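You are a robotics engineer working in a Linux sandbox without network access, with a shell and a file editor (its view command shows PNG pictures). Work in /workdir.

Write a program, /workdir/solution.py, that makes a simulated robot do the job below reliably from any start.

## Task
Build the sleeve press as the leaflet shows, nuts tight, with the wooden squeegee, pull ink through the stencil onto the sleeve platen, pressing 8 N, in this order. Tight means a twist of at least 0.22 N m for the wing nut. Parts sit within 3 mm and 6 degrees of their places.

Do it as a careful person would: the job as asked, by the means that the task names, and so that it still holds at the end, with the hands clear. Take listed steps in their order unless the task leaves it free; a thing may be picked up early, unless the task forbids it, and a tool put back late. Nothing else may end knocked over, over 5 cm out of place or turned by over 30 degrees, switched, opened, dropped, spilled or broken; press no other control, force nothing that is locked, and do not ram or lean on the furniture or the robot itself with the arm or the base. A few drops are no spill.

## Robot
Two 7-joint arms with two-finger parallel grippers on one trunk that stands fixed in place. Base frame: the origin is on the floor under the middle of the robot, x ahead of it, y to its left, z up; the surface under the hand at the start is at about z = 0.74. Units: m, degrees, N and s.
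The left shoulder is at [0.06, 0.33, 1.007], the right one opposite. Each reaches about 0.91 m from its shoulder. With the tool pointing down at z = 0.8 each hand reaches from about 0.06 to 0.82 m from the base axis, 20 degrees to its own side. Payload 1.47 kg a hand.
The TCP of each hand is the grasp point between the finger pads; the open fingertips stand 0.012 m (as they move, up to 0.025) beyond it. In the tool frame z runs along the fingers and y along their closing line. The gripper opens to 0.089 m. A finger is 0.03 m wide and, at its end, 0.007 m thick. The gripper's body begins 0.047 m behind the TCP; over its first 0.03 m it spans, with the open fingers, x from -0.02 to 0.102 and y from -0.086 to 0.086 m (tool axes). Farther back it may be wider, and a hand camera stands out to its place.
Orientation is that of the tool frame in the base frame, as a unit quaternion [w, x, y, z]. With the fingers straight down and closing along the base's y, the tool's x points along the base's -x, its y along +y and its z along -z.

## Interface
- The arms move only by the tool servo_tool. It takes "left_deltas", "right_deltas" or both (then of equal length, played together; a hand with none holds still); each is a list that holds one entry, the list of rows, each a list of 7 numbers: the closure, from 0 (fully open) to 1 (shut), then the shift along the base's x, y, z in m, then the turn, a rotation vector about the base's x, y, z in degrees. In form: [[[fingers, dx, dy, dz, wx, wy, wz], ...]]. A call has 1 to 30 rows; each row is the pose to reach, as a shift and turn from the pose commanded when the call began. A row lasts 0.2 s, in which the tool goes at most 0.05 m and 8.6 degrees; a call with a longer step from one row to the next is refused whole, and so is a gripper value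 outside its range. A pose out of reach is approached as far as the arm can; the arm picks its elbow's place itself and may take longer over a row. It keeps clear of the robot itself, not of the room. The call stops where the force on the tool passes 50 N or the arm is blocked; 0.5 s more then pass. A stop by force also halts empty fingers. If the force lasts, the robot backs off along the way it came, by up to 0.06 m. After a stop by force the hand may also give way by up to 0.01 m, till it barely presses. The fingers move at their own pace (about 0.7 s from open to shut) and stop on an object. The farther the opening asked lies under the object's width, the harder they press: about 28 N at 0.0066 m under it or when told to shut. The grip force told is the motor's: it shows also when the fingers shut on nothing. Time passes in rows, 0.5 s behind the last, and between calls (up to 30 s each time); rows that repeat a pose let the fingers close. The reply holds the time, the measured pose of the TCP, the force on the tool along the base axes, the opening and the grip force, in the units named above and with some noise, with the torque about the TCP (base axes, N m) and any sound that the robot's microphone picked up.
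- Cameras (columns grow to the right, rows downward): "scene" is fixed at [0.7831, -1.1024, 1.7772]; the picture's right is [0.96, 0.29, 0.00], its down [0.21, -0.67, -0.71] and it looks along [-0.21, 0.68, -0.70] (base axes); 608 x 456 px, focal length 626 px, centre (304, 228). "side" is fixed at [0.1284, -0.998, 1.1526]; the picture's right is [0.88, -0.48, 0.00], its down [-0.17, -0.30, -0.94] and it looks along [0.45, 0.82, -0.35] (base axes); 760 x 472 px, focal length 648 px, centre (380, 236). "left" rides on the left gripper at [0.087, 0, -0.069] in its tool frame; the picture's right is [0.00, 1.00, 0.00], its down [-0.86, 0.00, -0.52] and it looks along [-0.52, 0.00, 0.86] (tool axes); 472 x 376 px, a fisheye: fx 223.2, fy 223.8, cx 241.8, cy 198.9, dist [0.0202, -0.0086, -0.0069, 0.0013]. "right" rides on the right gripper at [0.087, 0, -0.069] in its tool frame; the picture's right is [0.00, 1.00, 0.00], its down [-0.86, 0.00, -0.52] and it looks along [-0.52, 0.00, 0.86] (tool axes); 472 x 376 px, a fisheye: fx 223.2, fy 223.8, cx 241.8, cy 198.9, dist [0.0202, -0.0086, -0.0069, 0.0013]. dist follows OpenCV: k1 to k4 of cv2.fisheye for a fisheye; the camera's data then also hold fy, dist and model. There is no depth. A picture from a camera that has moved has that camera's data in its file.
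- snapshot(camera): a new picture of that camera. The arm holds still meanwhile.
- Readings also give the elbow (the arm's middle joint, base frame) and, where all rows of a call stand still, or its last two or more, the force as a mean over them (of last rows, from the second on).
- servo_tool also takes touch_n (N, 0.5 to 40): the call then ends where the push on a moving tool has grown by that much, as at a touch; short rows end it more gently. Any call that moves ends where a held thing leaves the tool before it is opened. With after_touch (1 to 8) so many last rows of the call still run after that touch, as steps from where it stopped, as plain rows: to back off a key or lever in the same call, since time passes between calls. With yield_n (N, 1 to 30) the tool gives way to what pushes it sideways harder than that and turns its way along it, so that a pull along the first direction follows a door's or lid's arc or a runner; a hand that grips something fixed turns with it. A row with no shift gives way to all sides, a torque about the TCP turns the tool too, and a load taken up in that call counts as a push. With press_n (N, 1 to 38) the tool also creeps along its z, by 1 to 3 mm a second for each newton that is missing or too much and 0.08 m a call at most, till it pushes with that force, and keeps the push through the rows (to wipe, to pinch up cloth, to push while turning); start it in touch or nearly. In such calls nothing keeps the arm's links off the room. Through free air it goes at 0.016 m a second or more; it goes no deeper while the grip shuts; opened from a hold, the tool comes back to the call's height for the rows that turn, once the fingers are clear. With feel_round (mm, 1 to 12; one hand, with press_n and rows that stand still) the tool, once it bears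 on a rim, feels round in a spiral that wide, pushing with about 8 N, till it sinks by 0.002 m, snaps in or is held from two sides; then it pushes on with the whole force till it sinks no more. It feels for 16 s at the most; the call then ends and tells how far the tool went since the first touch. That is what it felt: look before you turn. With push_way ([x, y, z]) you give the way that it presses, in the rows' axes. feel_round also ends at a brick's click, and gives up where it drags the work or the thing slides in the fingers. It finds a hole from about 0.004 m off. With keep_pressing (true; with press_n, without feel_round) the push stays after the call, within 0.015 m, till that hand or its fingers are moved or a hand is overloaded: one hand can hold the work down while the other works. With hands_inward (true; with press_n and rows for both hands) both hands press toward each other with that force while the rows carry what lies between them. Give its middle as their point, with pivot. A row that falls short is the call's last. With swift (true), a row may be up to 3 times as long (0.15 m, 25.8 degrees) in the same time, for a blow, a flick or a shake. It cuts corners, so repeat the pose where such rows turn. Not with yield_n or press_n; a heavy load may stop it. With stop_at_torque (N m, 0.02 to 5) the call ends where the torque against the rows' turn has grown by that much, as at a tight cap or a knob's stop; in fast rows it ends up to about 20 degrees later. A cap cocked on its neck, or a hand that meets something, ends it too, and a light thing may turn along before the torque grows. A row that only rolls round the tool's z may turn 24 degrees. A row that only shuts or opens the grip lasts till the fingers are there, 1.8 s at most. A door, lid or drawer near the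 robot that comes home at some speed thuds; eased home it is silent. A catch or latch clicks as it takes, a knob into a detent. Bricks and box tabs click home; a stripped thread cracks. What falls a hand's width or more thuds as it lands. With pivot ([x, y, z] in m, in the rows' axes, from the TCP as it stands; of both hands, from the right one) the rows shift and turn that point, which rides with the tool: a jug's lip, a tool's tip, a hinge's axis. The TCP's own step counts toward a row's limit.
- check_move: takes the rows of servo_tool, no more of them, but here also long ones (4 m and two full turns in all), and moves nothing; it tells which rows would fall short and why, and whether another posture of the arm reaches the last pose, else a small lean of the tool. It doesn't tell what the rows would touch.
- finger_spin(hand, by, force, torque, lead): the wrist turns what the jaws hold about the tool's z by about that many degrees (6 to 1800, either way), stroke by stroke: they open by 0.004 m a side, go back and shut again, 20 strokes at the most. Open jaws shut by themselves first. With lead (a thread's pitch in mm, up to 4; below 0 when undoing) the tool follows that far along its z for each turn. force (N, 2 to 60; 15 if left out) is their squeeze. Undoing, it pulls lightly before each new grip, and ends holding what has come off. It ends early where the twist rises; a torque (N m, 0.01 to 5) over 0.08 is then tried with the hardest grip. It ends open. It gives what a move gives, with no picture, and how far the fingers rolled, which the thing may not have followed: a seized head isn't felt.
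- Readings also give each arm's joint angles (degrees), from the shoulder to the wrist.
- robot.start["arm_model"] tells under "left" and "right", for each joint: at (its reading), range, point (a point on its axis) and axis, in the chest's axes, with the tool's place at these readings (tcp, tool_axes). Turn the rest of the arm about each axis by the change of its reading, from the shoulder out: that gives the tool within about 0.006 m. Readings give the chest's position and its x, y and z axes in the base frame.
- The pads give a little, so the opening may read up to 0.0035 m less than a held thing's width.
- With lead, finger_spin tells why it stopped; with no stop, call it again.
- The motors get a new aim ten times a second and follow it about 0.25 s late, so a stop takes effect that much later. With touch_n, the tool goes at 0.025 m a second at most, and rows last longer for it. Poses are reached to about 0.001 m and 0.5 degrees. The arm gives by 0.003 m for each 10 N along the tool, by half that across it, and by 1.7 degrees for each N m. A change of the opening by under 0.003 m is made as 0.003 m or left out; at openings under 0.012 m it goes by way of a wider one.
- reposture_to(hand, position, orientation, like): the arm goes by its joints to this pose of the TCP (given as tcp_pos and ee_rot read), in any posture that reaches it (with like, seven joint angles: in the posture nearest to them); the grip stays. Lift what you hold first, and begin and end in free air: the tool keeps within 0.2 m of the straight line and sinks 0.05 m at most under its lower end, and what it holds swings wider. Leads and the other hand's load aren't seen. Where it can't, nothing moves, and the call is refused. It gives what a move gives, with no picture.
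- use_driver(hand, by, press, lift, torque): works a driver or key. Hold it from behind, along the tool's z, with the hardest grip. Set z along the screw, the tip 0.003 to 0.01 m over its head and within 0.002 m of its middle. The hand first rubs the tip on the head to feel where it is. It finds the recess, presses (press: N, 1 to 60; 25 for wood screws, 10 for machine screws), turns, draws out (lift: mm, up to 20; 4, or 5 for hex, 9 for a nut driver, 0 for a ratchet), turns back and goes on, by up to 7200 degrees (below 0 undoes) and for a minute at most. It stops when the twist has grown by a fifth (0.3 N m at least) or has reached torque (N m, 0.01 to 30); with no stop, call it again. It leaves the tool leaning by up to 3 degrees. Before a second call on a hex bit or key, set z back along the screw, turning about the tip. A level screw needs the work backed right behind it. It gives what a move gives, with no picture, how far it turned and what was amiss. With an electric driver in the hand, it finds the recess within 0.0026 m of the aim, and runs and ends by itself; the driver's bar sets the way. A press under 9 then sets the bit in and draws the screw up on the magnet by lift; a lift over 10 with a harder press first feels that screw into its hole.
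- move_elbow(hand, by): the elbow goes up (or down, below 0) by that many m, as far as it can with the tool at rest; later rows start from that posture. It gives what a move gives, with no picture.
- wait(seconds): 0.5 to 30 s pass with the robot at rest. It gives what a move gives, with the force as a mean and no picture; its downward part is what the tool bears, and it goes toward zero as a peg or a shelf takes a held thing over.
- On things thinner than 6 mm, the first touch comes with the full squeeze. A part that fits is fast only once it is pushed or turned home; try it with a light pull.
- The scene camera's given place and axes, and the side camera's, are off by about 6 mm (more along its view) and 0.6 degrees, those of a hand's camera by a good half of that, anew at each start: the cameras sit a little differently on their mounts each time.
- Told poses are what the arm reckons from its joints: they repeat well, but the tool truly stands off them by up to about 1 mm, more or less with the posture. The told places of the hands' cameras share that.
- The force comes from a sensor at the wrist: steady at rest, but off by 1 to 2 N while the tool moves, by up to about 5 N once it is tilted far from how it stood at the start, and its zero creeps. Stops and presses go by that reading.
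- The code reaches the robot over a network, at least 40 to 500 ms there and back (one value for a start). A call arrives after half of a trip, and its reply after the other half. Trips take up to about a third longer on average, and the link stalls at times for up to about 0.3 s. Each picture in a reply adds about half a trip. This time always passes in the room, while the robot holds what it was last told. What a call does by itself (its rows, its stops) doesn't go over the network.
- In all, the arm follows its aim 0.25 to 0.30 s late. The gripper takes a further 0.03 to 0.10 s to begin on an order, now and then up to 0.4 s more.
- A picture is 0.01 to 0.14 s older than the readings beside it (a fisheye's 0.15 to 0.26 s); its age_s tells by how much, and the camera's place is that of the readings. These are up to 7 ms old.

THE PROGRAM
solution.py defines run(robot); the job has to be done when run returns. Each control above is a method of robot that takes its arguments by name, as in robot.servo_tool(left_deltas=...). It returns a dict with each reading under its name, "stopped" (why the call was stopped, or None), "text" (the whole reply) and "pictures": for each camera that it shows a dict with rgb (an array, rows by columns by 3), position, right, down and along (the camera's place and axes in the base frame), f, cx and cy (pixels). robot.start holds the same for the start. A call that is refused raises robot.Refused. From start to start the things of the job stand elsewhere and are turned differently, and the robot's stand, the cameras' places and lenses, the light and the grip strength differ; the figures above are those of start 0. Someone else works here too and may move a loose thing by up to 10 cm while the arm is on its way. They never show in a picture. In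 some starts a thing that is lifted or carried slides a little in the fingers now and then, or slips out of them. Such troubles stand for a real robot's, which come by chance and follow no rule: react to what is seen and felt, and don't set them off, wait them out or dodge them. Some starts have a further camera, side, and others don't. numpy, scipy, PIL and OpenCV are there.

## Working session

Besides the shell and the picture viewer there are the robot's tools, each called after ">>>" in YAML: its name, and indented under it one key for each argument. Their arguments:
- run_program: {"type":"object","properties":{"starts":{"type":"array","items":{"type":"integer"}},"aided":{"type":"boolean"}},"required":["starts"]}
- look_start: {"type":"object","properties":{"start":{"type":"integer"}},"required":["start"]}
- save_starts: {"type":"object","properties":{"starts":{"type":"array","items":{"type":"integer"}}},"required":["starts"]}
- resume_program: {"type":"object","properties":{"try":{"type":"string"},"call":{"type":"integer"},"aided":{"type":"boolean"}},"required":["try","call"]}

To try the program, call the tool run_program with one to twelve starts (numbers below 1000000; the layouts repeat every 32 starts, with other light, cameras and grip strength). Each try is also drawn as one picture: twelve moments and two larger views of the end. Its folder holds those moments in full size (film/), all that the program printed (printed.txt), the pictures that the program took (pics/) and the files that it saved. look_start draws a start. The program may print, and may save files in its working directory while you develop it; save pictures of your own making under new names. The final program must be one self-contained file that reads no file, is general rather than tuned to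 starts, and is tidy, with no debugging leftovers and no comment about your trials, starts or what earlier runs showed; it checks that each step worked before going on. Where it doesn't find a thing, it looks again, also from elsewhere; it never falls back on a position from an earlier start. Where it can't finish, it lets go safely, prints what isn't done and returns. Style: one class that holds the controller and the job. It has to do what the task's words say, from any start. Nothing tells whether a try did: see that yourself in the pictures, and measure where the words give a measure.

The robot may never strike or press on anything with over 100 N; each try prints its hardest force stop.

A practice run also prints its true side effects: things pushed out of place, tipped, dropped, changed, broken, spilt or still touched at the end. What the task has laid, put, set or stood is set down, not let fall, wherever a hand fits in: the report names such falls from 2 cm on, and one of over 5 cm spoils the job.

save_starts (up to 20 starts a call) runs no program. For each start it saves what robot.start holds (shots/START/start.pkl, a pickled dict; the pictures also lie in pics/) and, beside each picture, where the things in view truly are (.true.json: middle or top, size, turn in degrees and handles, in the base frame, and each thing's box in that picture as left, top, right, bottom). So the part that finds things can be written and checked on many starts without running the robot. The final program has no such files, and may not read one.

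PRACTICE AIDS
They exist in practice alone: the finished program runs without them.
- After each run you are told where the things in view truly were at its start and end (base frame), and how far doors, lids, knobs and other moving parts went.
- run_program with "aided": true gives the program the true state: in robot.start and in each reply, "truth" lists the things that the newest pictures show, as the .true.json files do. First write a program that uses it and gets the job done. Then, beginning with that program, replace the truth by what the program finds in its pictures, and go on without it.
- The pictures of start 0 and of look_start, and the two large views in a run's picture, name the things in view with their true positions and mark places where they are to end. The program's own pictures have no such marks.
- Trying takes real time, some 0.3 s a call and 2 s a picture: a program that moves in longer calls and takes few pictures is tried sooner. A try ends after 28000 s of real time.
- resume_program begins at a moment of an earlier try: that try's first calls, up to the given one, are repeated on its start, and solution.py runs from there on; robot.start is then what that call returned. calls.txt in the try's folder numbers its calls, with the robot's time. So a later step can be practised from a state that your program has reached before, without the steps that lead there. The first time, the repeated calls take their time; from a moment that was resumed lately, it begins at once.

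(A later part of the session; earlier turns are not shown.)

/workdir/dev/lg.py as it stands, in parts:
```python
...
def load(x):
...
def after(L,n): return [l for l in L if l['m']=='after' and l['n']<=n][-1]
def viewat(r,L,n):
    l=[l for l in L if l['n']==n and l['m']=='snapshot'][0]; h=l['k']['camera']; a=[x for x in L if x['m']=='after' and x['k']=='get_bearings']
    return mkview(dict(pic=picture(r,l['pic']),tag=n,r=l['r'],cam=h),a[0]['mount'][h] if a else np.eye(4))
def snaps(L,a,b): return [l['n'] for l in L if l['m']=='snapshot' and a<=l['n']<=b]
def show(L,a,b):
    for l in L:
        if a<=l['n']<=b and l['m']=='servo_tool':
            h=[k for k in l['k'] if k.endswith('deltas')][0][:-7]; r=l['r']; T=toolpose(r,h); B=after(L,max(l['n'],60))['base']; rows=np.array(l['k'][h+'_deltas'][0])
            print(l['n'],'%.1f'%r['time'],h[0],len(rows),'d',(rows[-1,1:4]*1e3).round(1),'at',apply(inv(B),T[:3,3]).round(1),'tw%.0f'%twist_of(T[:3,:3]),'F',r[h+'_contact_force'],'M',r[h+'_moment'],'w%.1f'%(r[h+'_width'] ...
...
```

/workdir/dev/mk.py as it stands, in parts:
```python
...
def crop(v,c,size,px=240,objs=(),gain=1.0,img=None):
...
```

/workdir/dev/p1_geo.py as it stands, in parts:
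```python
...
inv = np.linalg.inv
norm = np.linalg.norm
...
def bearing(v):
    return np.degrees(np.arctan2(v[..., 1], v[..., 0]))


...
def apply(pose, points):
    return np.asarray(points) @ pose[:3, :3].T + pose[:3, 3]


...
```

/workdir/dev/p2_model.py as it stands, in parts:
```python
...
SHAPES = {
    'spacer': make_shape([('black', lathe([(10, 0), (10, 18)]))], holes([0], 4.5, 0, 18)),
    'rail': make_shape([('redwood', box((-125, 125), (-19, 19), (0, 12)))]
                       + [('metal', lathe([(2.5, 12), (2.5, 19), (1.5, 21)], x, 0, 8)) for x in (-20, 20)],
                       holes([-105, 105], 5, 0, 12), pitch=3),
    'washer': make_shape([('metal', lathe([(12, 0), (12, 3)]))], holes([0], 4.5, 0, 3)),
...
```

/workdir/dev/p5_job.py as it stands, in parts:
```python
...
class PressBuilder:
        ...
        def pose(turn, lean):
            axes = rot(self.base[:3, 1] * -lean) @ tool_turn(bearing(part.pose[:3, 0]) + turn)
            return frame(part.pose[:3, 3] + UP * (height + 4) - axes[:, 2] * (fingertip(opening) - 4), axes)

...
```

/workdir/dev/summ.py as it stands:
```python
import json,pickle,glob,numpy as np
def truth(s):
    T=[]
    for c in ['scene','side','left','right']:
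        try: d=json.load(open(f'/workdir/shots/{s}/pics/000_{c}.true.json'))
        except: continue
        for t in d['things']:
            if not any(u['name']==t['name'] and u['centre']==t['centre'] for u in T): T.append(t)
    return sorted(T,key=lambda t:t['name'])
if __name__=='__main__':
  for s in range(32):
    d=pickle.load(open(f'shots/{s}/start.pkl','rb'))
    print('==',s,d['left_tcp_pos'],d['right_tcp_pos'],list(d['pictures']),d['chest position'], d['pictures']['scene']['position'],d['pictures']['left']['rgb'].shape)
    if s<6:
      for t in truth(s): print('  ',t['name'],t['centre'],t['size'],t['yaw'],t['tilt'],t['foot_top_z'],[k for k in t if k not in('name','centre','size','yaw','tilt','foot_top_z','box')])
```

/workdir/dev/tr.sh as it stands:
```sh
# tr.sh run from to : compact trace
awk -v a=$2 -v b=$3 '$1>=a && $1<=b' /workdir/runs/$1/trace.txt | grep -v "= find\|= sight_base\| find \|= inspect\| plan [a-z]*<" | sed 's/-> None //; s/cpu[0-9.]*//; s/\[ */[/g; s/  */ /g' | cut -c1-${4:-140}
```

```bash
cd /workdir/dev; grep -n "pad\|nudge" ../runs/028_start341/trace.txt | grep -v "= find\| find \|= inspect\| plan [a-z]*<" | sed 's/-> None //; s/cpu[0-9.]*//; s/\[ */[/g; s/  */ /g' | cut -c1-170 | head -24; grep "locate squeegee" ../runs/028_start341/trace.txt | head -2 | cut -c1-120; cat t25.py
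```

```text
20: 107.8 #55 locate pad ['<-73.8 239.6 -3.0|90> 0.91+0.77', '<-75.1 167.7 -3.0|90> 0.86+0.68']
425:1261.7 #640 inspect pad<-76.5 166.3 -2.9|90> t90
426:1274.4 #647 locate pad ['<-76.2 166.1 -3.0|90> 0.93+0.80']
430:1274.4 #647 nudge pad<-76.2 166.1 -3.0|90> t90 ns
435:1289.7 #653 inspect pad<-76.2 166.1 -3.0|90> t90
436:1296.5 #659 locate pad ['<-53.4 154.4 -3.0|90> 0.94+0.65']
440:1296.5 #659 nudge pad<-53.4 154.4 -3.0|90> t90 ns
444:1296.5 #659 inspect pad<-53.4 154.4 -3.0|90> t90
445:1304.8 #665 locate pad ['<-53.3 154.5 -3.0|90> 0.94+0.67']
449:1304.8 #665 nudge pad<-53.3 154.5 -3.0|90> t90 ns
459:1339.7 #682 locate pad ['<-74.9 239.3 -3.0|90> 0.88+0.72', '<-53.0 155.8 -3.0|90> 0.89+0.68']
461:1339.7 #682 inspect pad<-53.0 155.8 -3.0|90> t90
462:1357.8 #689 locate pad ['<-52.8 156.1 -3.0|90> 0.94+0.70']
466:1357.8 #689 nudge pad<-52.8 156.1 -3.0|90> t90 ns
470:1357.8 #689 inspect pad<-52.8 156.1 -3.0|90> t90
471:1366.0 #695 locate pad ['<-52.9 155.9 -3.0|90> 0.92+0.72']
475:1366.0 #695 nudge pad<-52.9 155.9 -3.0|90> t90 ns
479:1366.0 #695 inspect pad<-52.9 155.9 -3.0|90> t90
480:1374.4 #701 locate pad ['<-52.9 156.1 -3.0|90> 0.93+0.68']
484:1374.4 #701 nudge pad<-52.9 156.1 -3.0|90> t90 ns
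488:1374.4 #701 inspect pad<-52.9 156.1 -3.0|90> t90
489:1382.8 #707 locate pad ['<-52.9 155.9 -3.0|90> 0.93+0.73']
493:1382.8 #707 nudge pad<-52.9 155.9 -3.0|90> t90 ns
503:1417.1 #724 locate pad ['<-74.8 239.8 -3.0|90> 0.90+0.73', '<-53.0 155.8 -3.0|90> 0.91+0.67']
 107.8 #55    locate squeegee ['<-9.4 184.1 -18.0|0> 0.87+0.37', '<97.9 -362.2 -18.0|0> 0.00+0.18']
1339.7 #682    locate squeegee ['<-10.0 185.1 -18.0|0> 0.80+0.37']
from mk import *
import json,time
SH={'left':np.array([60.,330,1007]),'right':np.array([60.,-330,1007])}
def truthparts(s):
    T={}
    for f in sorted(glob.glob(f'/workdir/shots/{s}/pics/*.true.json')):
        t=json.load(open(f)); t=t if isinstance(t,list) else t.get('things',t)
        for x in t: T[(x['name'],tuple(np.round(x['centre'],3)))]=x
    T=list(T.values()); b=[x for x in T if x['name']=='press base'][0]; B=frame([b['centre'][0]*1e3,b['centre'][1]*1e3,770]); P=[]
    for t in T:
        k=t['name'].split()[-1]
        if k not in SHAPES: continue
        S=SHAPES[k]; c=np.array(t['centre'])*1e3; y=t['yaw']; ti=t['tilt']; y0=y+(90 if k in('riser','platen','screen') else 0)
        if ti<1: R=rot([0,0,y0])
        elif k in('nut','fork','pad','spacer') and ti>45: R=rot([0,0,y])@rot([ti,0,0])
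        else:
            def gap(R):
                p=apply(inv(B)@frame(c-R@S.centre,R),S.edge); return np.min(p[:,2]-ground_level(p))
            R=max([rot(ti*np.array([np.cos(a),np.sin(a),0]))@rot([0,0,y0]) for a in np.arange(72)*np.pi/36],key=gap)
        P.append(SimpleNamespace(name=k,pose=frame(c-R@S.centre,R)))
    return B,P
STEPS=[('spacer',[(x,y,0) for x,y in STUDS],range(0,360,30)),('rail',[(105,0,18)],(90,270)),('washer',[(x,y,30) for x,y in STUDS],range(0,360,30)),('nut',[(x,y,40) for x,y in STUDS],range(0,360,30)),('fork',[(105,0,30)],(90,270)),('riser',[(-5,0,0)],(0,180)),('platen',[(-5,0,17)],(0,180)),('pad',[(x,y,0) for x,y in PEGS],range(0,360,30)),('screen',[(-5,0,30)],(0,)),('squeegee',[(63,0,31)],(90,270))]
if __name__=='__main__':
  for s in range(int(sys.argv[1]),32,2):
    B,P=truthparts(s); o=[]; t0=time.time()
    for name,places,yaws in STEPS:
        places=list(places)
        for part in [p for p in P if p.name==name]:
            if not places: break
            txt=name[:4]+':'
            for it in range(4):
                g=height_maps(B,frame((310,0,-30)),[(SHAPES[p.name],p.pose) for p in P if p is not part]); G=list(grasps(name,part.pose,g))
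                opts={h:[SimpleNamespace(**{**vars(x),'cost':x.cost+strain(SH[h],x.tool,B)}) for x in G if strain(SH[h],x.tool,B)<np.inf] for h in SH}
                goals=[B@frame(p,[0,0,y]) for p in places for y in yaws]
                F=[(f.cost,h,f) for h in SH for f in fittings(SH[h],name,sorted(opts[h],key=lambda x:x.cost)[:150],goals,g)] if tilt_of(part.pose)<35 else []
                if F:
                    c,h,f=min(F,key=lambda x:x[0]); txt+='%s%d(%.0f)'%(h[0].upper(),f.grasp.lean,c); part.pose=f.goal; places.remove(min(places,key=lambda p:norm(apply(B,p)-f.goal[:3,3]))); break
                gp=apply(B,places[0]); ih=min(SH,key=lambda h:norm(SH[h]-gp))
                sp=sorted([x for x in free_spots(name,g) if 260<norm((x-SH[ih])[:2])<670],key=lambda x:norm(x-gp)+norm(x-part.pose[:3,3]))
                F=[(f.cost,h,f) for h in SH for f in islice(stagings(SH[h],name,opts[h],sp,g),1)]
                if not F: txt+='**FAIL(%d,%d,%d,%d)'%(len(G),len(opts['left']),len(opts['right']),len(sp)); part.pose=goals[0]; places.pop(0); break
                c,h,f=min(F,key=lambda x:x[0]); Q=f.place@inv(f.grasp.in_part); ti=tilt_of(Q)
                if name=='spacer': ti=min(ti,180-ti)
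                txt+='%s%d>%.0f/%.0f(%.0f),'%(h[0],f.grasp.lean,angle_between(f.place[:3,2],-UP),ti,c)
                cen=apply(Q,SHAPES[name].centre); cen[2]=770+ground_level(apply(inv(B),cen)); part.pose=resting(SHAPES[name],cen,0 if ti<30 else 90,0,bearing(Q[:3,0]))
            o.append(txt)
    print(s,'%.0fs'%(time.time()-t0),len(P),' '.join(o),flush=True)
```

```bash
cd /workdir/dev; python summ2.py 2>/dev/null | cut -c1-330 | head -40; sed -n 1,30p summ2.py
```

```text
base 32 0:(0.521,-0.090,-90) 1:(0.571,0.010,-90) 2:(0.421,0.060,-90) 3:(0.471,0.060,-90) 4:(0.521,0.060,-90) 5:(0.571,-0.040,-90) 6:(0.521,0.060,-90) 7:(0.571,0.060,-90) 8:(0.571,0.010,-90) 9:(0.521,0.060,-90) 10:(0.621,-0.040,-90) 11:(0.471,0.060,-90) 12:(0.521,-0.040,-90) 13:(0.571,0.110,-90) 14:(0.571,0.110,-90) 15:(0.521,0.0

platen riser 32 0:(0,-297,21,y-90,t0) 1:(0,-297,21,y-90,t0) 2:(0,-297,21,y-90,t0) 3:(16,-370,21,y0,t0) 4:(-18,-285,21,y-70,t0) 5:(0,-297,21,y-90,t0) 6:(-18,-293,21,y-90,t0) 7:(-112,-341,21,y-116,t0) 8:(-148,-369,21,y173,t0) 9:(-32,-307,21,y-110,t0) 10:(-153,-303,21,y-26,t0) 11:(31,-320,21,y88,t0) 12:(0,-297,21,y-90,t0) 13:(0,-29

rail spacer 64 0:(-133,-205,21,y10,t0) 0:(-141,-309,21,y-22,t0) 1:(-93,-287,21,y-113,t0) 1:(-194,-367,9,y99,t90) 2:(-9,-369,21,y129,t0) 2:(-73,-436,21,y-163,t0) 3:(-154,-360,21,y-170,t0) 3:(-31,-378,21,y162,t0) 4:(-196,-25,9,y101,t90) 4:(-126,-323,21,y85,t0) 5:(19,-380,21,y124,t0) 5:(-162,-290,21,y-76,t0) 6:(-196,-62,9,y-87,t90)

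rail washer 64 0:(60,-365,22,y-90,t0) 0:(60,-421,22,y-90,t0) 1:(60,-365,22,y-90,t0) 1:(60,-421,22,y-90,t0) 2:(60,-365,22,y-90,t0) 2:(60,-421,22,y-90,t0) 3:(60,-365,22,y-90,t0) 3:(60,-421,22,y-90,t0) 4:(60,-365,22,y-90,t0) 4:(60,-421,22,y-90,t0) 5:(60,-365,22,y-90,t0) 5:(60,-421,22,y-90,t0) 6:(60,-365,22,y-90,t0) 6:(60,-421,22,y-

register fork 32 0:(-140,386,20,y-54,t90) 1:(-154,385,20,y101,t90) 2:(-123,311,20,y-170,t90) 3:(-122,302,20,y-73,t90) 4:(-143,455,17,y-64,t91) 5:(-168,277,18,y-165,t103) 6:(-175,412,17,y-47,t105) 7:(-178,263,8,y-91,t90) 8:(-139,198,20,y-90,t90) 9:(-121,333,20,y-143,t90) 10:(-164,420,18,y174,t103) 11:(-30,173,20,y18,t90) 12:(-144

register rail 32 0:(224,-309,19,y-22,t4) 1:(125,-305,22,y-90,t0) 2:(125,-305,22,y-90,t0) 3:(125,-305,22,y-90,t0) 4:(125,-305,22,y-90,t0) 5:(125,-305,22,y-90,t0) 6:(125,-305,22,y-90,t0) 7:(125,-305,22,y-90,t0) 8:(187,-279,21,y3,t5) 9:(125,-305,22,y-90,t0) 10:(125,-305,22,y-90,t0) 11:(125,-305,22,y-90,t0) 12:(125,-305,22,y-90,t0) 

screen pad 64 0:(-166,42,27,y102,t90) 0:(-149,242,27,y-39,t90) 1:(-159,-97,27,y-41,t90) 1:(-46,188,27,y-39,t90) 2:(-189,388,15,y174,t90) 2:(-121,516,15,y-99,t90) 3:(-136,180,27,y169,t90) 3:(-103,430,27,y-122,t90) 4:(-150,277,27,y89,t90) 4:(-166,358,27,y125,t92) 5:(-144,173,27,y-19,t90) 5:(-166,397,27,y-64,t92) 6:(-101,440,27,y-1

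sleeve platen 32 0:(0,-208,18,y-90,t0) 1:(0,-208,18,y-90,t0) 2:(8,-222,18,y82,t0) 3:(0,-208,18,y-90,t0) 4:(0,-208,18,y-90,t0) 5:(0,-208,18,y-90,t0) 6:(0,-208,18,y-90,t0) 7:(0,-208,18,y-90,t0) 8:(-73,-213,18,y88,t0) 9:(0,-208,18,y-90,t0) 10:(0,-208,18,y-90,t0) 11:(0,-208,18,y-90,t0) 12:(0,-208,18,y-90,t0) 13:(0,-208,18,y-90,t0) 1

sleeve screen 32 0:(44,355,29,y-90,t0) 1:(44,355,29,y-90,t0) 2:(44,355,29,y-90,t0) 3:(44,355,29,y-90,t0) 4:(44,355,29,y-90,t0) 5:(44,355,29,y-90,t0) 6:(44,355,29,y-90,t0) 7:(44,355,29,y-90,t0) 8:(44,355,29,y-90,t0) 9:(44,355,29,y-90,t0) 10:(44,355,29,y-90,t0) 11:(44,355,29,y-90,t0) 12:(44,355,29,y-90,t0) 13:(44,355,29,y-90,t0) 1

wing nut 64 0:(8,-432,20,y-140,t90) 0:(-134,-392,20,y144,t90) 1:(-170,-166,10,y68,t73) 1:(-117,-435,20,y32,t90) 2:(-14,-426,20,y-42,t90) 2:(-161,-220,20,y-127,t90) 3:(-174,-146,9,y128,t81) 3:(-89,-340,20,y-74,t90) 4:(-137,-390,20,y-28,t90) 4:(-33,-461,9,y136,t82) 5:(-161,-349,20,y139,t90) 5:(-79,-447,20,y150,t90) 6:(-160,-265,20

wooden squeegee 32 0:(-44,229,49,y23,t0) 1:(-164,295,49,y85,t0) 2:(-90,193,49,y46,t0) 3:(-22,211,49,y142,t0) 4:(-79,216,49,y-95,t0) 5:(-35,185,49,y148,t0) 6:(-80,218,49,y169,t0) 7:(-10,198,49,y87,t0) 8:(40,210,49,y-90,t0) 9:(-158,229,49,y-140,t0) 10:(40,210,49,y-90,t0) 11:(-161,189,49,y-53,t0) 12:(-150,427,49,y-16,t0) 13:(40,210

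red t-shirt 1 7:(39,-697,26,y999,tNone)

press leaflet 1 29:(303,-9,133,y-93,t0)

import sys; sys.path.insert(0,'/workdir/dev')
from summ import *
from collections import defaultdict
D=defaultdict(list)
for s in range(32):
    T=truth(s)
    b=[t for t in T if t['name']=='press base'][0]
    D['base'].append(f"{s}:({b['centre'][0]:.3f},{b['centre'][1]:.3f},{b['yaw']:.0f})")
    for t in T:
        if t['name'] in('press base','press board'):continue
        c=np.array(t['centre'])-b['centre']
        D[t['name']].append(f"{s}:({c[0]*1e3:.0f},{c[1]*1e3:.0f},{t['centre'][2]*1e3-740:.0f},y{t.get('yaw',999):.0f},t{t.get('tilt')})")
for k,v in D.items(): print(k,len(v),' '.join(v));print()
```

```bash
cd /workdir/dev; cat > t42.py <<'EOF'
from lg import *
r,L=load('028_start341')
ims=[]
for n in (647,659):
    v=viewat(r,L,snaps(L,n-3,n)[0]); B=after(L,n)['base']
    ims.append(crop(v,apply(B,[-60,190,0]),300,450))
cv2.imwrite('../view/a.png',np.hstack(ims))
for n in (647,659):
    a=after(L,n); B=a['base']
    print([(p['name'],apply(inv(B),apply(p['pose'],SHAPES[p['name']].centre)).round(),round(bearing(p['pose'][:3,2 if p['name']=='pad' else 0]))) for p in a['parts'] if p['name'] in('pad','squeegee')])
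EOF
python t42.py
```

```text
[('squeegee', array([-11., 183.,  20.]), 40), ('pad', array([-54., 241.,  -3.]), 9), ('pad', array([-76., 188.,  -3.]), 89)]
[('squeegee', array([-11., 183.,  20.]), 40), ('pad', array([-54., 241.,  -3.]), 9), ('pad', array([-57., 176.,  -3.]), 100)]
```

View /workdir/view/a.png

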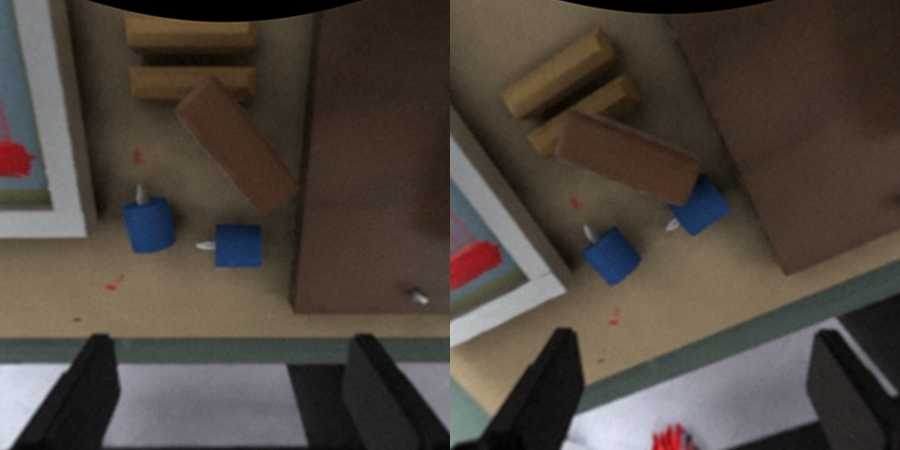

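```bash
cd /workdir/dev; grep -n "nut\|nudge\|= grip\|!! pick" ../runs/028_start321/trace.txt | grep -v "= find\| find \|= inspect\| plan [a-z]*<\| inspect nut\|screw" | sed 's/-> None //; s/cpu[0-9.]*//; s/\[ */[/g; s/  */ /g; s/F \[[^]]*\] M[-0-9.]* //' | awk '$2>=600 || 1' | grep -A200 "inspect\|locate nut \['<-1[67]" | grep -v "grip 9\|grip 47" | tail -48 | cut -c1-150
```

```text
173: 449.8 #279 locate nut ['<-177.1 -166.7 -22.2|78> 0.87+0.65']
178: 449.8 #280 pick nut<-177.1 -166.7 -22.2|78> t78 grasp(right w20 l0 g1)
179: 456.1 #284 refine pick moved [-0.3 0.2 1.3] turn [-0. -0. -0.2] sup 0.61 vs wing nut [0.3 1.4 1.1] t75
181: 466.2 #289 = grip 10 w11.5 <-179.9 -176.7 5.2|12>
182: 466.2 #289 !! pick the grip missed
183: 468.8 #290 = grip 21.5 w21.5 <-183.0 -176.4 5.6|11>
196: 500.2 #308 locate nut ['<-121.5 -424.2 -9.7|88> 0.84+0.65', '<-178.6 -165.8 -20.9|84> 0.77+0.56', '<187.5 -183.2 -17.6|3> 0.55+0.43']
199: 524.3 #315 locate nut ['<-177.6 -166.1 -22.3|77> 0.85+0.60']
204: 524.3 #316 pick nut<-177.6 -166.1 -22.3|77> t77 grasp(right w20 l0 g1)
205: 530.2 #320 refine pick moved [-0.1 0.2 0.8] turn [-0. -0. -0.7] sup 0.60 vs wing nut [0.6 0.3 0.9] t75
207: 540.9 #325 = grip 10 w12.6 <-181.9 -175.4 4.6|13>
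208: 540.9 #325 !! pick the grip missed
212: 548.2 #332 locate nut ['<-178.5 -166.6 -22.2|79> 0.87+0.63']
217: 548.2 #333 pick nut<-178.5 -166.6 -22.2|79> t80 grasp(right w20 l0 g1)
218: 554.1 #337 refine pick moved [-0.3 0.1 0.8] turn [-0. -0. 0.3] sup 0.60 vs wing nut [0.6 0.6 0.5] t76
220: 566.6 #343 = grip 10 w11.8 <-180.0 -178.2 5.2|11>
221: 566.6 #343 !! pick the grip missed
222: 568.6 #344 = grip 21.8 w21.1 <-181.3 -178.5 5.3|11>
226: 575.7 #351 locate nut ['<-177.3 -170.2 -22.3|76> 0.85+0.59']
231: 575.7 #352 pick nut<-177.3 -170.2 -22.3|76> t76 grasp(right w20 l0 g1)
232: 581.2 #356 refine pick moved [-1. -0.1 -1.1] turn [-0. -0. -1.1] sup 0.64 vs wing nut [0.1 0.8 -1. ] t75
234: 591.6 #361 = grip 10 w11.5 <-182.7 -182.5 4.6|14>
235: 591.6 #361 !! pick the grip missed
239: 599.4 #368 locate nut []
254: 627.8 #385 locate nut ['<-120.3 -424.7 -9.5|87> 0.83+0.71', '<182.5 -183.4 -10.4|89> 0.58+0.45']
257: 647.7 #392 locate nut ['<-120.6 -425.0 -10.0|90> 0.88+0.57']
262: 647.7 #393 pick nut<-120.6 -425.0 -10.0|90> t90 grasp(right w38 l0 g1)
263: 653.5 #397 refine pick moved [-0.4 0.3 -0.3] turn [-0. -0. 2.4] sup 0.68 vs wing nut [0.1 0.9 -0.2] t90
265: 663.5 #402 = grip 28 w36.6 <-106.9 -445.8 6.4|0>
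271: 688.3 #414 locate nut ['<-119.4 -204.1 -18.0|0> 0.72+0.68']
276: 688.3 #415 pick nut<-119.4 -204.1 -18.0|0> t0 grasp(right w3 l0 g0)
277: 693.5 #419 refine pick moved [-0. -0.2 -0. ] turn [-0. -0. -0.1] sup 0.69 vs wing nut [0.9 0.9 0.1] t0
279: 701.6 #423 = grip -7 w3.7 <-119.5 -204.2 18.3|0>
289: 729.4 #443 = grip 14 w14.1 <103.9 -105.6 76.8|0>
291: 729.4 #443 come_over nut<103.9 -105.7 40.0|0> t0
364: 892.1 #533 locate nut []
380: 920.2 #550 locate nut ['<150.0 423.7 -10.1|80> 0.35+0.72', '<182.4 -187.2 -10.5|87> 0.55+0.44', '<152.3 408.5 -14.3|51> 0.28+0.62']
397: 966.2 #569 locate nut ['<159.4 408.4 -21.8|89> 0.37+0.70', '<204.2 -173.1 -22.1|87> 0.58+0.44', '<-160.3 -579.8 -9.9|1> 0.38+0.19']
399: 983.4 #575 locate nut []
414:1011.1 #592 locate nut ['<135.8 372.6 -9.6|88> 0.04+0.48', '<166.3 370.3 -18.1|60> 0.02+0.48', '<-166.2 -582.7 -10.0|0> 0.32+0.18']
427:1052.3 #609 locate nut ['<182.1 -183.5 -10.3|89> 0.58+0.44', '<148.1 394.7 -6.2|87> 0.20+0.64', '<161.6 388.9 -25.7|89> 0.22+0.58']
429:1068.2 #615 locate nut []
447:1102.3 #634 locate nut ['<125.2 404.8 -10.0|90> 0.00+0.80', '<153.2 392.7 -9.9|89> 0.08+0.49', '<-168.3 -582.1 -9.9|0> 0.33+0.15']
462:1144.8 #651 locate nut ['<158.9 407.5 -20.9|89> 0.45+0.78', '<187.1 -185.9 -17.5|3> 0.54+0.45', '<-138.1 -581.1 -10.0|0> 0.00+0.00']
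477:1184.4 #668 locate nut ['<188.1 -179.1 -18.1|2> 0.55+0.51', '<160.0 415.0 -29.9|1> 0.40+0.53', '<112.5 416.8 -6.2|61> 0.27+0.37']
491:1225.5 #685 locate nut ['<188.8 -180.1 -16.5|3> 0.57+0.45', '<189.7 -187.7 -21.9|89> 0.58+0.40', '<144.2 405.5 2.0|0> 0.14+0.66']
496:1251.4 #693 locate nut []
512:1279.8 #710 locate nut ['<159.6 374.1 -6.3|62> 0.04+0.48', '<-167.3 -588.0 -18.2|61> 0.25+0.23']
```

```bash
cd /workdir/dev; cat t34.py; cat t33.py; cat > t43.py <<'EOF'
from lg import *
r,L=load(sys.argv[1]); ns=[int(x) for x in sys.argv[2].split(',')]; size=float(sys.argv[3]) if len(sys.argv)>3 else 90
rows=[]
for n in ns:
    a=after(L,n); B=a['base']; 
    a=[l for l in L if l['m']=='after' and l['n']>=n and l['k']=='inspect'][0]
    ss=snaps(L,n-8,n)[-3:]; V=[viewat(r,L,k) for k in ss]
    p=min([p for p in a['parts'] if p['name']=='nut' and p['pose'] is not None],key=lambda p:norm(p['pose'][:2,3]-V[1].pose[:2,3]))
    c=apply(p['pose'],SHAPES['nut'].centre); P=inv(B)@p['pose']
    print(n,apply(inv(B),c).round(1),'axis',P[:3,2].round(2),'wings',P[:3,0].round(2),'low',apply(P,SHAPES['nut'].points)[:,2].min().round(1))
    rows.append(np.hstack([crop(v,c,size,260,[(SHAPES['nut'],p['pose'])]*(i==1)) for i,v in enumerate(V)]))
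cv2.imwrite('../view/a.png',np.vstack(rows))
EOF
python t43.py 028_start321 279,351; python -c "
from lg import *
r,L=load('028_start321'); show(L,285,290); show(L,357,363)"
```

```text
from lg import *
import sys
def tru(L,name,a,b):
    last=None
    for l in L:
        if l['m']=='snapshot' and a<=l['n']<=b:
            B=after(L,max(l['n'],60))['base']; o=[(apply(inv(B),np.array(t['centre'])*1e3).round(1).tolist(),t['yaw'],t['tilt']) for t in l['r'].get('truth',[]) if name in t['name']]
            h=l['k']['camera']
            if o!=last: print(' ',l['n'],o,'tool',apply(inv(B),toolpose(l['r'],h)[:3,3]).round(1))
            last=o
if __name__=='__main__':
  for x in sys.argv[1:]:
    run,name,a,b=x.split(','); print(x); tru(load(run)[1],name,int(a),int(b))
from lg import *
import re,sys
for d in sorted(glob.glob('/workdir/runs/%s_start*'%sys.argv[1])):
    x=os.path.basename(d); r,L=load(x); T=open(r+'/trace.txt').read().split('\n')
    for i,t in enumerate(T):
        m=re.match(r' *([\d.]+) #(\d+) +pick (%s)<(.*?)\|\d+> t(\d+) grasp\((\w)\w+ w(\d+) l(-?\d+) g(\d)'%sys.argv[2],t)
        if not m or int(m[5])<35: continue
        n=int(m[2]); G=[u for u in T[i+1:i+5] if '= grip' in u]; 
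        if not G: print(x[9:],n,'nogrip',T[i+2][:60]); continue
        ng=int(re.search(r'#(\d+)',G[0])[1]); A=[l for l in L if l['m']=='after' and l['k']=='descend' and l['n']<=ng][-1]; h=A['hand']
        c=np.array(m[4].split(),float); p=min([p for p in A['parts'] if p['name']==m[3] and p['pose'] is not None],key=lambda p:norm(apply(inv(A['base']),p['pose'][:3,3])-c))['pose']
        S=[l for l in L if l['m']=='servo_tool' and l['n'] in(ng-1,ng)]; t0,t1=[toolpose(l['r'],h) for l in S]; w=S[1]['r'][h+'_width']*1e3
        con=apply(inv(t0)@p,[[19,0,13.5],[-19,0,13.5]]); tip=fingertip(int(m[7]))
        fol=' '.join(T[i+1:i+9]); res='MISS' if 'grip missed' in ' '.join(T[i+1:i+6]) else 'SLIP' if '!!' in fol else 'ok'
        print(x[9:],n,c.round().astype(int),'t%s roll%.0f'%(m[5],np.degrees(np.arcsin(p[2,0]))),m[6],'w'+m[7],'l'+m[8],'g'+m[9],'tooly%.0f'%np.degrees(np.arcsin(t0[2,1])),'x',con[:,0].round(1),'y',con[:,1].round(1),'below',(tip-con[:,2]).round(1),'dz%.1f'%(t1-t0)[2,3],'w%.1f'%w,res)
279 [-169.  -172.1  -20.2] axis [ 0.82 -0.54  0.2 ] wings [0.41 0.79 0.46] low -30.1
351 [-169.2 -175.6  -19.9] axis [ 0.81 -0.54  0.24] wings [0.39 0.79 0.47] low -30.1
285 457.5 r 1 d [ 28.4 -17.5  -0.7] at [-178.  -177.5  100.3] tw57 F [0.4, -0.8, 0.3] M [0.11, 0.08, 0.02] w28.5 q7 -10  []
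286 461.7 r 2 d [ -0.   -0.5 -88.7] at [-178.  -178.8   11.5] tw56 F [0.4, -0.8, 0.3] M [0.13, 0.08, 0.01] w28.5 q7 -4  []
287 464.2 r 9 d [-0.1  0.8 -8.9] at [-178.  -177.6    3.1] tw56 F [0.4, -0.8, 0.4] M [0.13, 0.08, 0.01] w28.5 q7 -3 stopped in row 9 (right hand): the force on t []
288 465.0 r 1 d [0.  0.  0.3] at [-178.  -177.5    3.2] tw56 F [0.5, -0.8, 0.3] M [0.13, 0.08, 0.01] w28.5 q7 -3  []
289 466.2 r 2 d [0. 0. 0.] at [-179.9 -176.7    5.2] tw57 F [-6.3, -0.4, 6.8] M [0.16, 0.1, 0.04] w11.5 q7 -4  []
290 468.8 r 2 d [0. 0. 0.] at [-183.  -176.4    5.6] tw57 F [0.4, -0.7, 0.4] M [0.1, 0.09, 0.01] w21.5 q7 -4  []
357 582.6 r 1 d [ 27.8 -18.3  -0.1] at [-180.8 -183.5  100.9] tw55 F [0.2, -0.8, 0.4] M [0.12, 0.06, 0.02] w28.9 q7 -11  []
358 586.8 r 2 d [ -0.    0.5 -89.9] at [-180.5 -181.8   11.2] tw56 F [0.2, -1.3, 0.5] M [0.2, 0.06, 0.04] w28.9 q7 3  []
359 589.7 r 10 d [-0.3 -1.2 -9.2] at [-181.3 -183.1    2.4] tw56 F [0.2, -0.7, 0.6] M [0.11, 0.05, 0.03] w28.9 q7 5 stopped in row 10 (right hand): the force on  []
360 590.5 r 1 d [0.  0.  0.3] at [-181.2 -183.     2.4] tw56 F [0.3, -0.7, 0.6] M [0.11, 0.06, 0.02] w28.9 q7 5  []
361 591.6 r 2 d [0. 0. 0.] at [-182.7 -182.5    4.6] tw56 F [-3.3, -0.2, 5.4] M [0.11, 0.04, 0.07] w11.5 q7 4  []
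362 593.6 r 6 d [ 0.   0.  96.2] at [-181.5 -183.    99.4] tw56 F [0.3, -1.3, 0.2] M [0.18, 0.07, 0.03] w8.9 q7 -11  []
363 596.0 r 9 d [-88.2  43.   -1.9] at [-269.2 -139.9   96.9] tw15 F [0.1, -0.7, 0.1] M [0.1, 0.02, 0.01] w88.4 q7 21  ['thud']
```

View /workdir/view/a.png

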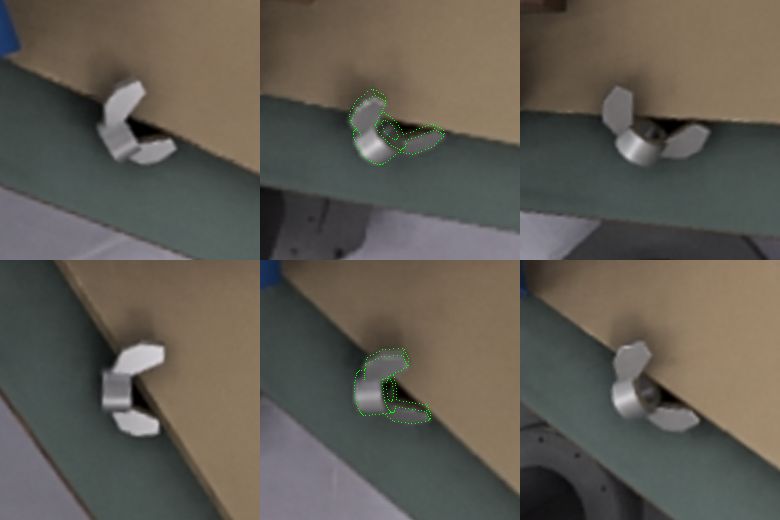

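```bash
cd /workdir/dev; python summ2.py 2>/dev/null | grep "^wing nut" | tr ' ' '\n' | grep -v ",20,y[-0-9]*,t90" | tr '\n' ' '; echo; python summ2.py 2>/dev/null | grep "^wing nut" | tr ' ' '\n' | grep ",20,y[-0-9]*,t90" | awk -F'[(,]' '$2<-150||$2>150||$3<-435' | tr '\n' ' '; echo;  python t33.py 028 nut | cut -c1-170; python t33.py 027 nut | grep -v "tooly-\?[01] .*ok" | cut -c1-170
```

```text
wing nut 64 1:(-170,-166,10,y68,t73) 3:(-174,-146,9,y128,t81) 4:(-33,-461,9,y136,t82) 14:(-174,-299,10,y3,t89) 17:(-169,-431,12,y69,t62) 19:(-170,-439,10,y57,t76) 19:(-42,-462,9,y-31,t138) 21:(-158,-426,18,y45,t119) 23:(-120,-457,9,y-139,t78) 29:(-146,-457,10,y130,t77) 30:(-130,-442,18,y126,t119) 
2:(-161,-220,20,y-127,t90) 5:(-161,-349,20,y139,t90) 5:(-79,-447,20,y150,t90) 6:(-160,-265,20,y164,t90) 6:(1,-444,20,y-97,t90) 7:(-162,-231,20,y-2,t90) 10:(-157,-403,20,y-35,t90) 16:(-160,-231,20,y-24,t90) 20:(-158,-443,20,y158,t90) 23:(-43,-444,20,y0,t90) 24:(-160,-409,20,y-73,t90) 26:(-5,-447,20,y24,t90) 27:(3,-437,20,y140,t90) 
321 243 [-179 -162  -22] t78 roll25 r w20 l0 g1 tooly12 x [28.8 -5.4] y [1.8 1.9] below [ 9.6 -6.9] dz1.2 w11.1 MISS
321 261 [-178 -165  -22] t78 roll28 r w20 l0 g1 tooly11 x [28.6 -4.7] y [5.  5.1] below [  8.3 -10.1] dz0.0 w9.2 MISS
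321 280 [-177 -167  -22] t78 roll28 r w20 l0 g1 tooly11 x [26.2 -7.2] y [2.9 2.9] below [10.8 -7.2] dz2.0 w11.5 MISS
321 316 [-178 -166  -22] t77 roll28 r w20 l0 g1 tooly14 x [27.  -6.1] y [2.4 2.2] below [12.4 -6.4] dz2.4 w12.6 MISS
321 333 [-178 -167  -22] t80 roll28 r w20 l0 g1 tooly10 x [27.9 -5.5] y [4.1 4. ] below [ 8.3 -9.7] dz-0.1 w11.8 MISS
321 352 [-177 -170  -22] t76 roll28 r w20 l0 g1 tooly14 x [28.9 -4.4] y [3.2 3. ] below [11.9 -6.5] dz2.2 w11.5 MISS
321 393 [-121 -425  -10] t90 roll-19 r w38 l0 g1 tooly-0 x [-11.7 -11.7] y [-17.4  18.5] below [ 3.2 15.6] dz1.1 w36.6 ok
322 231 [-154 -228  -10] t90 roll-22 r w38 l0 g1 tooly0 x [-11.7 -11.8] y [-18.8  16.5] below [ 2.  16.1] dz0.9 w27.9 MISS
322 248 [-191 -226  -22] t93 roll18 r w38 l-26 g1 tooly-0 x [ 8.5 13.8] y [-18.4  17.8] below [12.1  1.5] dz0.1 w37.2 ok
322 385 [  -6 -421  -10] t91 roll-18 r w38 l0 g1 tooly0 x [-12.  -11.8] y [-17.7  18.5] below [ 2.5 14.1] dz0.2 w36.9 ok
322 431 [ -94 -343   -6] t118 roll-1 r w38 l-26 g1 tooly-0 x [11.8 11.6] y [-19.  19.] below [4.3 4.7] dz0.0 w38.0 ok
324 374 [-132 -380  -10] t88 roll-18 r w38 l0 g1 tooly-0 x [-11.2 -11.4] y [-17.6  18.6] below [ 2.4 14. ] dz0.3 w36.7 ok
324 526 [ -38 -486  -22] t89 roll18 r w20 l0 g0 tooly-1 x [-25.7  10.4] y [-3.  -2.9] below [11.8 -0.1] dz0.0 w19.5 ok
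324 547 [-117 -290  -10] t89 roll19 r w38 l0 g1 tooly-0 x [-9.9 -9.9] y [-18.5  17.4] below [14.4  1.9] dz0.2 w36.7 ok
328 239 [  43 -189  -10] t89 roll20 r w38 l0 g1 tooly-0 x [-0.2 -0.1] y [-17.8  18.1] below [15.3  2.6] dz1.4 w36.7 ok
328 284 [  -5 -118   11] t112 roll4 r w38 l-26 g1 tooly-0 x [10.6 12. ] y [-18.7  19.2] below [6.8 4.2] dz0.8 w37.8 ok
328 422 [   9 -319  -10] t90 roll-18 r w38 l0 g1 tooly0 x [-12. -12.] y [-18.   18.2] below [ 2.2 13.6] dz0.3 w37.1 ok
335 245 [ 124 -374  -10] t91 roll19 r w38 l0 g1 tooly0 x [-2.4 -2.3] y [-18.1  17.8] below [13.3  0.9] dz0.3 w37.2 ok
335 273 [  86 -431  -10] t88 roll-16 r w38 l0 g1 tooly-0 x [-3.7 -3.8] y [-18.8  17.6] below [ 2.5 13.3] dz0.5 w36.9 SLIP
335 298 [  92 -435   -7] t111 roll3 r w38 l-20 g1 tooly-0 x [10.8 11.4] y [-19.  19.] below [5.1 3.4] dz0.1 w38.1 ok
337 227 [ -67 -427  -10] t85 roll9 r w38 l0 g1 tooly-0 x [-4.4 -4.4] y [-18.6  18.9] below [12.6  6.4] dz0.5 w36.9 ok
337 471 [-187 -471  -22] t90 roll19 r w38 l0 g1 tooly-0 x [7.2 7.1] y [-18.2  17.7] below [14.8  2.4] dz0.4 w36.9 ok
341 251 [ -32 -372  -10] t91 roll-19 r w38 l0 g1 tooly0 x [-11.9 -12.1] y [-18.5  17.4] below [ 2.9 15.2] dz0.2 w36.7 ok
341 393 [-166 -419   -6] t116 roll0 r w38 l-26 g1 tooly0 x [10.9 11.1] y [-19.  19.] below [4.8 4.8] dz0.1 w37.9 ok
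342 280 [ -57 -228  -10] t87 roll17 r w38 l0 g1 tooly-0 x [-3.9 -4.1] y [-18.3  18. ] below [13.8  2.6] dz0.3 w36.7 ok
342 465 [ -52 -298  -10] t88 roll18 r w38 l0 g1 tooly0 x [-11.8 -11.8] y [-17.9  18.1] below [14.4  2.4] dz0.2 w36.7 ok
343 274 [ -43 -433  -10] t90 roll-17 r w38 l-7 g1 tooly0 x [ -9.1 -10.5] y [-17.8  18.5] below [ 3.6 14.7] dz1.3 w36.9 ok
343 423 [-118 -488  -22] t86 roll-17 r w38 l-26 g1 tooly-1 x [14.1  9.2] y [-17.9  18.3] below [-0.  10.4] dz-2.5 w27.9 MISS
347 261 [  44 -183  -10] t89 roll18 r w38 l-20 g1 tooly0 x [10.1 14.2] y [-17.7  18.5] below [13.4  2.5] dz0.1 w37.1 ok
347 394 [  -3 -446  -10] t89 roll19 r w38 l0 g1 tooly0 x [-1.8 -1.6] y [-17.6  18.4] below [15.   2.6] dz0.4 w36.7 ok
348 272 [  68 -200  -10] t89 roll-19 r w38 l0 g1 tooly0 x [-11.8 -11.8] y [-18.1  17.9] below [ 1.7 14. ] dz0.4 w36.8 ok
348 458 [ -33 -376  -10] t90 roll-20 r w38 l0 g1 tooly-0 x [-11.5 -11.7] y [-18.   17.8] below [ 0.4 13.3] dz0.1 w37.3 ok
349 248 [ -75 -276  -10] t88 roll-18 r w38 l0 g1 tooly0 x [4.6 4.6] y [-18.4  17.7] below [ 2.7 14.6] dz0.3 w36.9 ok
17 399 [-198 -438  -22] t91 roll19 r w38 l0 g1 tooly-19 x [0.3 0.2] y [-14.  24.] below [-0.4 -0.2] dz1.0 w28.8 MISS
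17 416 [-195 -435  -22] t91 roll18 r w38 l0 g1 tooly-18 x [-1.7 -1.7] y [-14.2  23.8] below [-0.1 -0.1] dz1.1 w28.0 MISS
17 451 [-193 -433  -22] t89 roll19 r w38 l0 g1 tooly-19 x [-1.5 -1.7] y [-14.1  23.9] below [-0.1 -0.2] dz1.2 w28.0 MISS
17 468 [-193 -433  -22] t88 roll19 r w38 l0 g1 tooly-18 x [-8.2 -8.2] y [-14.3  23.7] below [0.6 0.5] dz1.2 w28.0 MISS
17 485 [-193 -431  -22] t89 roll18 r w38 l0 g1 tooly-18 x [-12.2 -12.3] y [-14.3  23.7] below [0.1 0.2] dz1.1 w28.0 MISS
17 502 [-193 -428  -22] t90 roll18 r w38 l0 g1 tooly-18 x [-0.3 -0.2] y [-14.6  23.4] below [-0.  0.] dz1.2 w28.5 MISS
17 537 [-193 -425  -22] t90 roll18 r w38 l0 g1 tooly-18 x [2.  2.1] y [-15.2  22.8] below [1.2 1.1] dz3.0 w28.8 MISS
17 554 [-193 -424  -22] t90 roll18 r w38 l0 g1 tooly-17 x [0.5 0.4] y [-15.2  22.8] below [0.4 0.3] dz1.6 w28.0 MISS
17 571 [-193 -422  -22] t90 roll18 r w38 l0 g1 tooly-18 x [3.9 3.8] y [-15.1  22.9] below [-0.  0.] dz1.3 w27.5 MISS
19 283 [ -39 -474  -18] t116 roll1 r w38 l-26 g1 tooly-1 x [3.6 3.5] y [-19.4  18.6] below [-0.5 -0.7] dz0.9 w27.9 MISS
19 473 [-179 -432  -22] t78 roll27 r w38 l0 g1 tooly-27 x [-0.3 -0.3] y [-11.5  26.5] below [0.1 0.1] dz1.2 w28.5 MISS
19 490 [-181 -431  -22] t82 roll24 r w38 l0 g1 tooly-23 x [10.9 10.8] y [-13.2  24.8] below [1.3 1. ] dz2.4 w27.9 MISS
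19 507 [-181 -425  -22] t83 roll23 r w38 l0 g1 tooly-23 x [11.2 11.2] y [-13.  25.] below [-0.2 -0. ] dz0.9 w28.5 MISS
19 542 [-184 -422  -22] t87 roll21 r w38 l-7 g1 tooly-21 x [13.2 13. ] y [-13.8  24.2] below [-0.3 -0.4] dz1.8 w28.8 MISS
19 559 [-185 -420  -22] t87 roll20 r w38 l-7 g1 tooly-20 x [12.2 12.1] y [-14.1  23.9] below [-0.2 -0.2] dz2.1 w28.5 MISS
19 576 [-185 -420  -22] t88 roll20 r w38 l-7 g1 tooly-6 x [12.1 13.4] y [-18.  19.] below [9.5 0.8] dz4.4 w27.9 MISS
19 595 [-184 -421  -22] t87 roll20 r w38 l0 g1 tooly-20 x [12.3 12.2] y [-13.8  24.2] below [0.3 0.5] dz1.9 w28.5 MISS
20 231 [ -74 -308  -10] t88 roll-18 r w20 l0 g0 tooly-2 x [-25.8  10.3] y [-2.6 -2.4] below [-0.2 11.8] dz0.2 w17.9 ok
20 407 [-165 -450  -10] t88 roll-23 r w38 l-26 g1 tooly8 x [10.5  5.9] y [-18.6  18. ] below [ 6.  15.1] dz0.7 w37.4 ok
3 244 [-194 -141  -22] t91 roll-19 r w38 l0 g1 tooly19 x [-3.9 -3.9] y [-23.  15.] below [0.6 0.6] dz1.1 w28.3 MISS
3 261 [-190 -143  -22] t89 roll-19 r w38 l0 g1 tooly19 x [-7.7 -8. ] y [-24.5  13.5] below [-1.3 -1.1] dz0.4 w28.0 MISS
```

```bash
cd /workdir/dev
for s in 322 328 348 349; do grep -n "!! pull\|pull\|= descend" ../runs/028_start$s/trace.txt | awk '/ pull/{p=1} p' | grep -B1 "!! pull" | cut -c1-170; done
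```

```text
565:1591.0 #856   = descend <64.0 -0.3 91.5|0> 9 -> 13.7 F [-0.4  0.1  1.3] M0.00 w22.0 <63.6 -0.1 105.2|0>
566:1594.8 #857  !! pull the blade does not meet the stencil
672:1658.0 #1030   = descend <64.0 0.1 91.5|0> 9 -> 13.5 F [0.3 0.9 0.4] M0.00 w21.8 <63.7 -0.4 105.0|0>
673:1661.7 #1031  !! pull the blade does not meet the stencil
--
691:1710.2 #1060   = descend <64.0 0.9 91.5|0> 9 -> 14.0 F [0.9 0.  0.5] M0.00 w21.8 <64.2 0.5 105.5|0>
692:1713.8 #1061  !! pull the blade does not meet the stencil
604:1776.0 #928   = descend <64.0 0.5 93.2|7> 9 -> 24.6 F [ 1.1 -0.7  0.5] M-0.02 w22.1 <64.3 0.1 117.8|7>
605:1779.8 #929  !! pull the blade does not meet the stencil
613:1625.4 #925   = descend <64.0 0.1 91.5|0> 9 -> 12.1 F [ 0.5 -0.7  2.1] M-0.01 w22.0 <64.1 0.4 103.6|0>
614:1629.2 #926  !! pull the blade does not meet the stencil
--
632:1686.0 #956   = descend <64.0 -0.2 91.5|0> 9 -> 22.3 F [ 0.5 -1.2  1.7] M-0.02 w22.0 <63.3 0.3 113.8|0>
633:1689.7 #957  !! pull the blade does not meet the stencil
```

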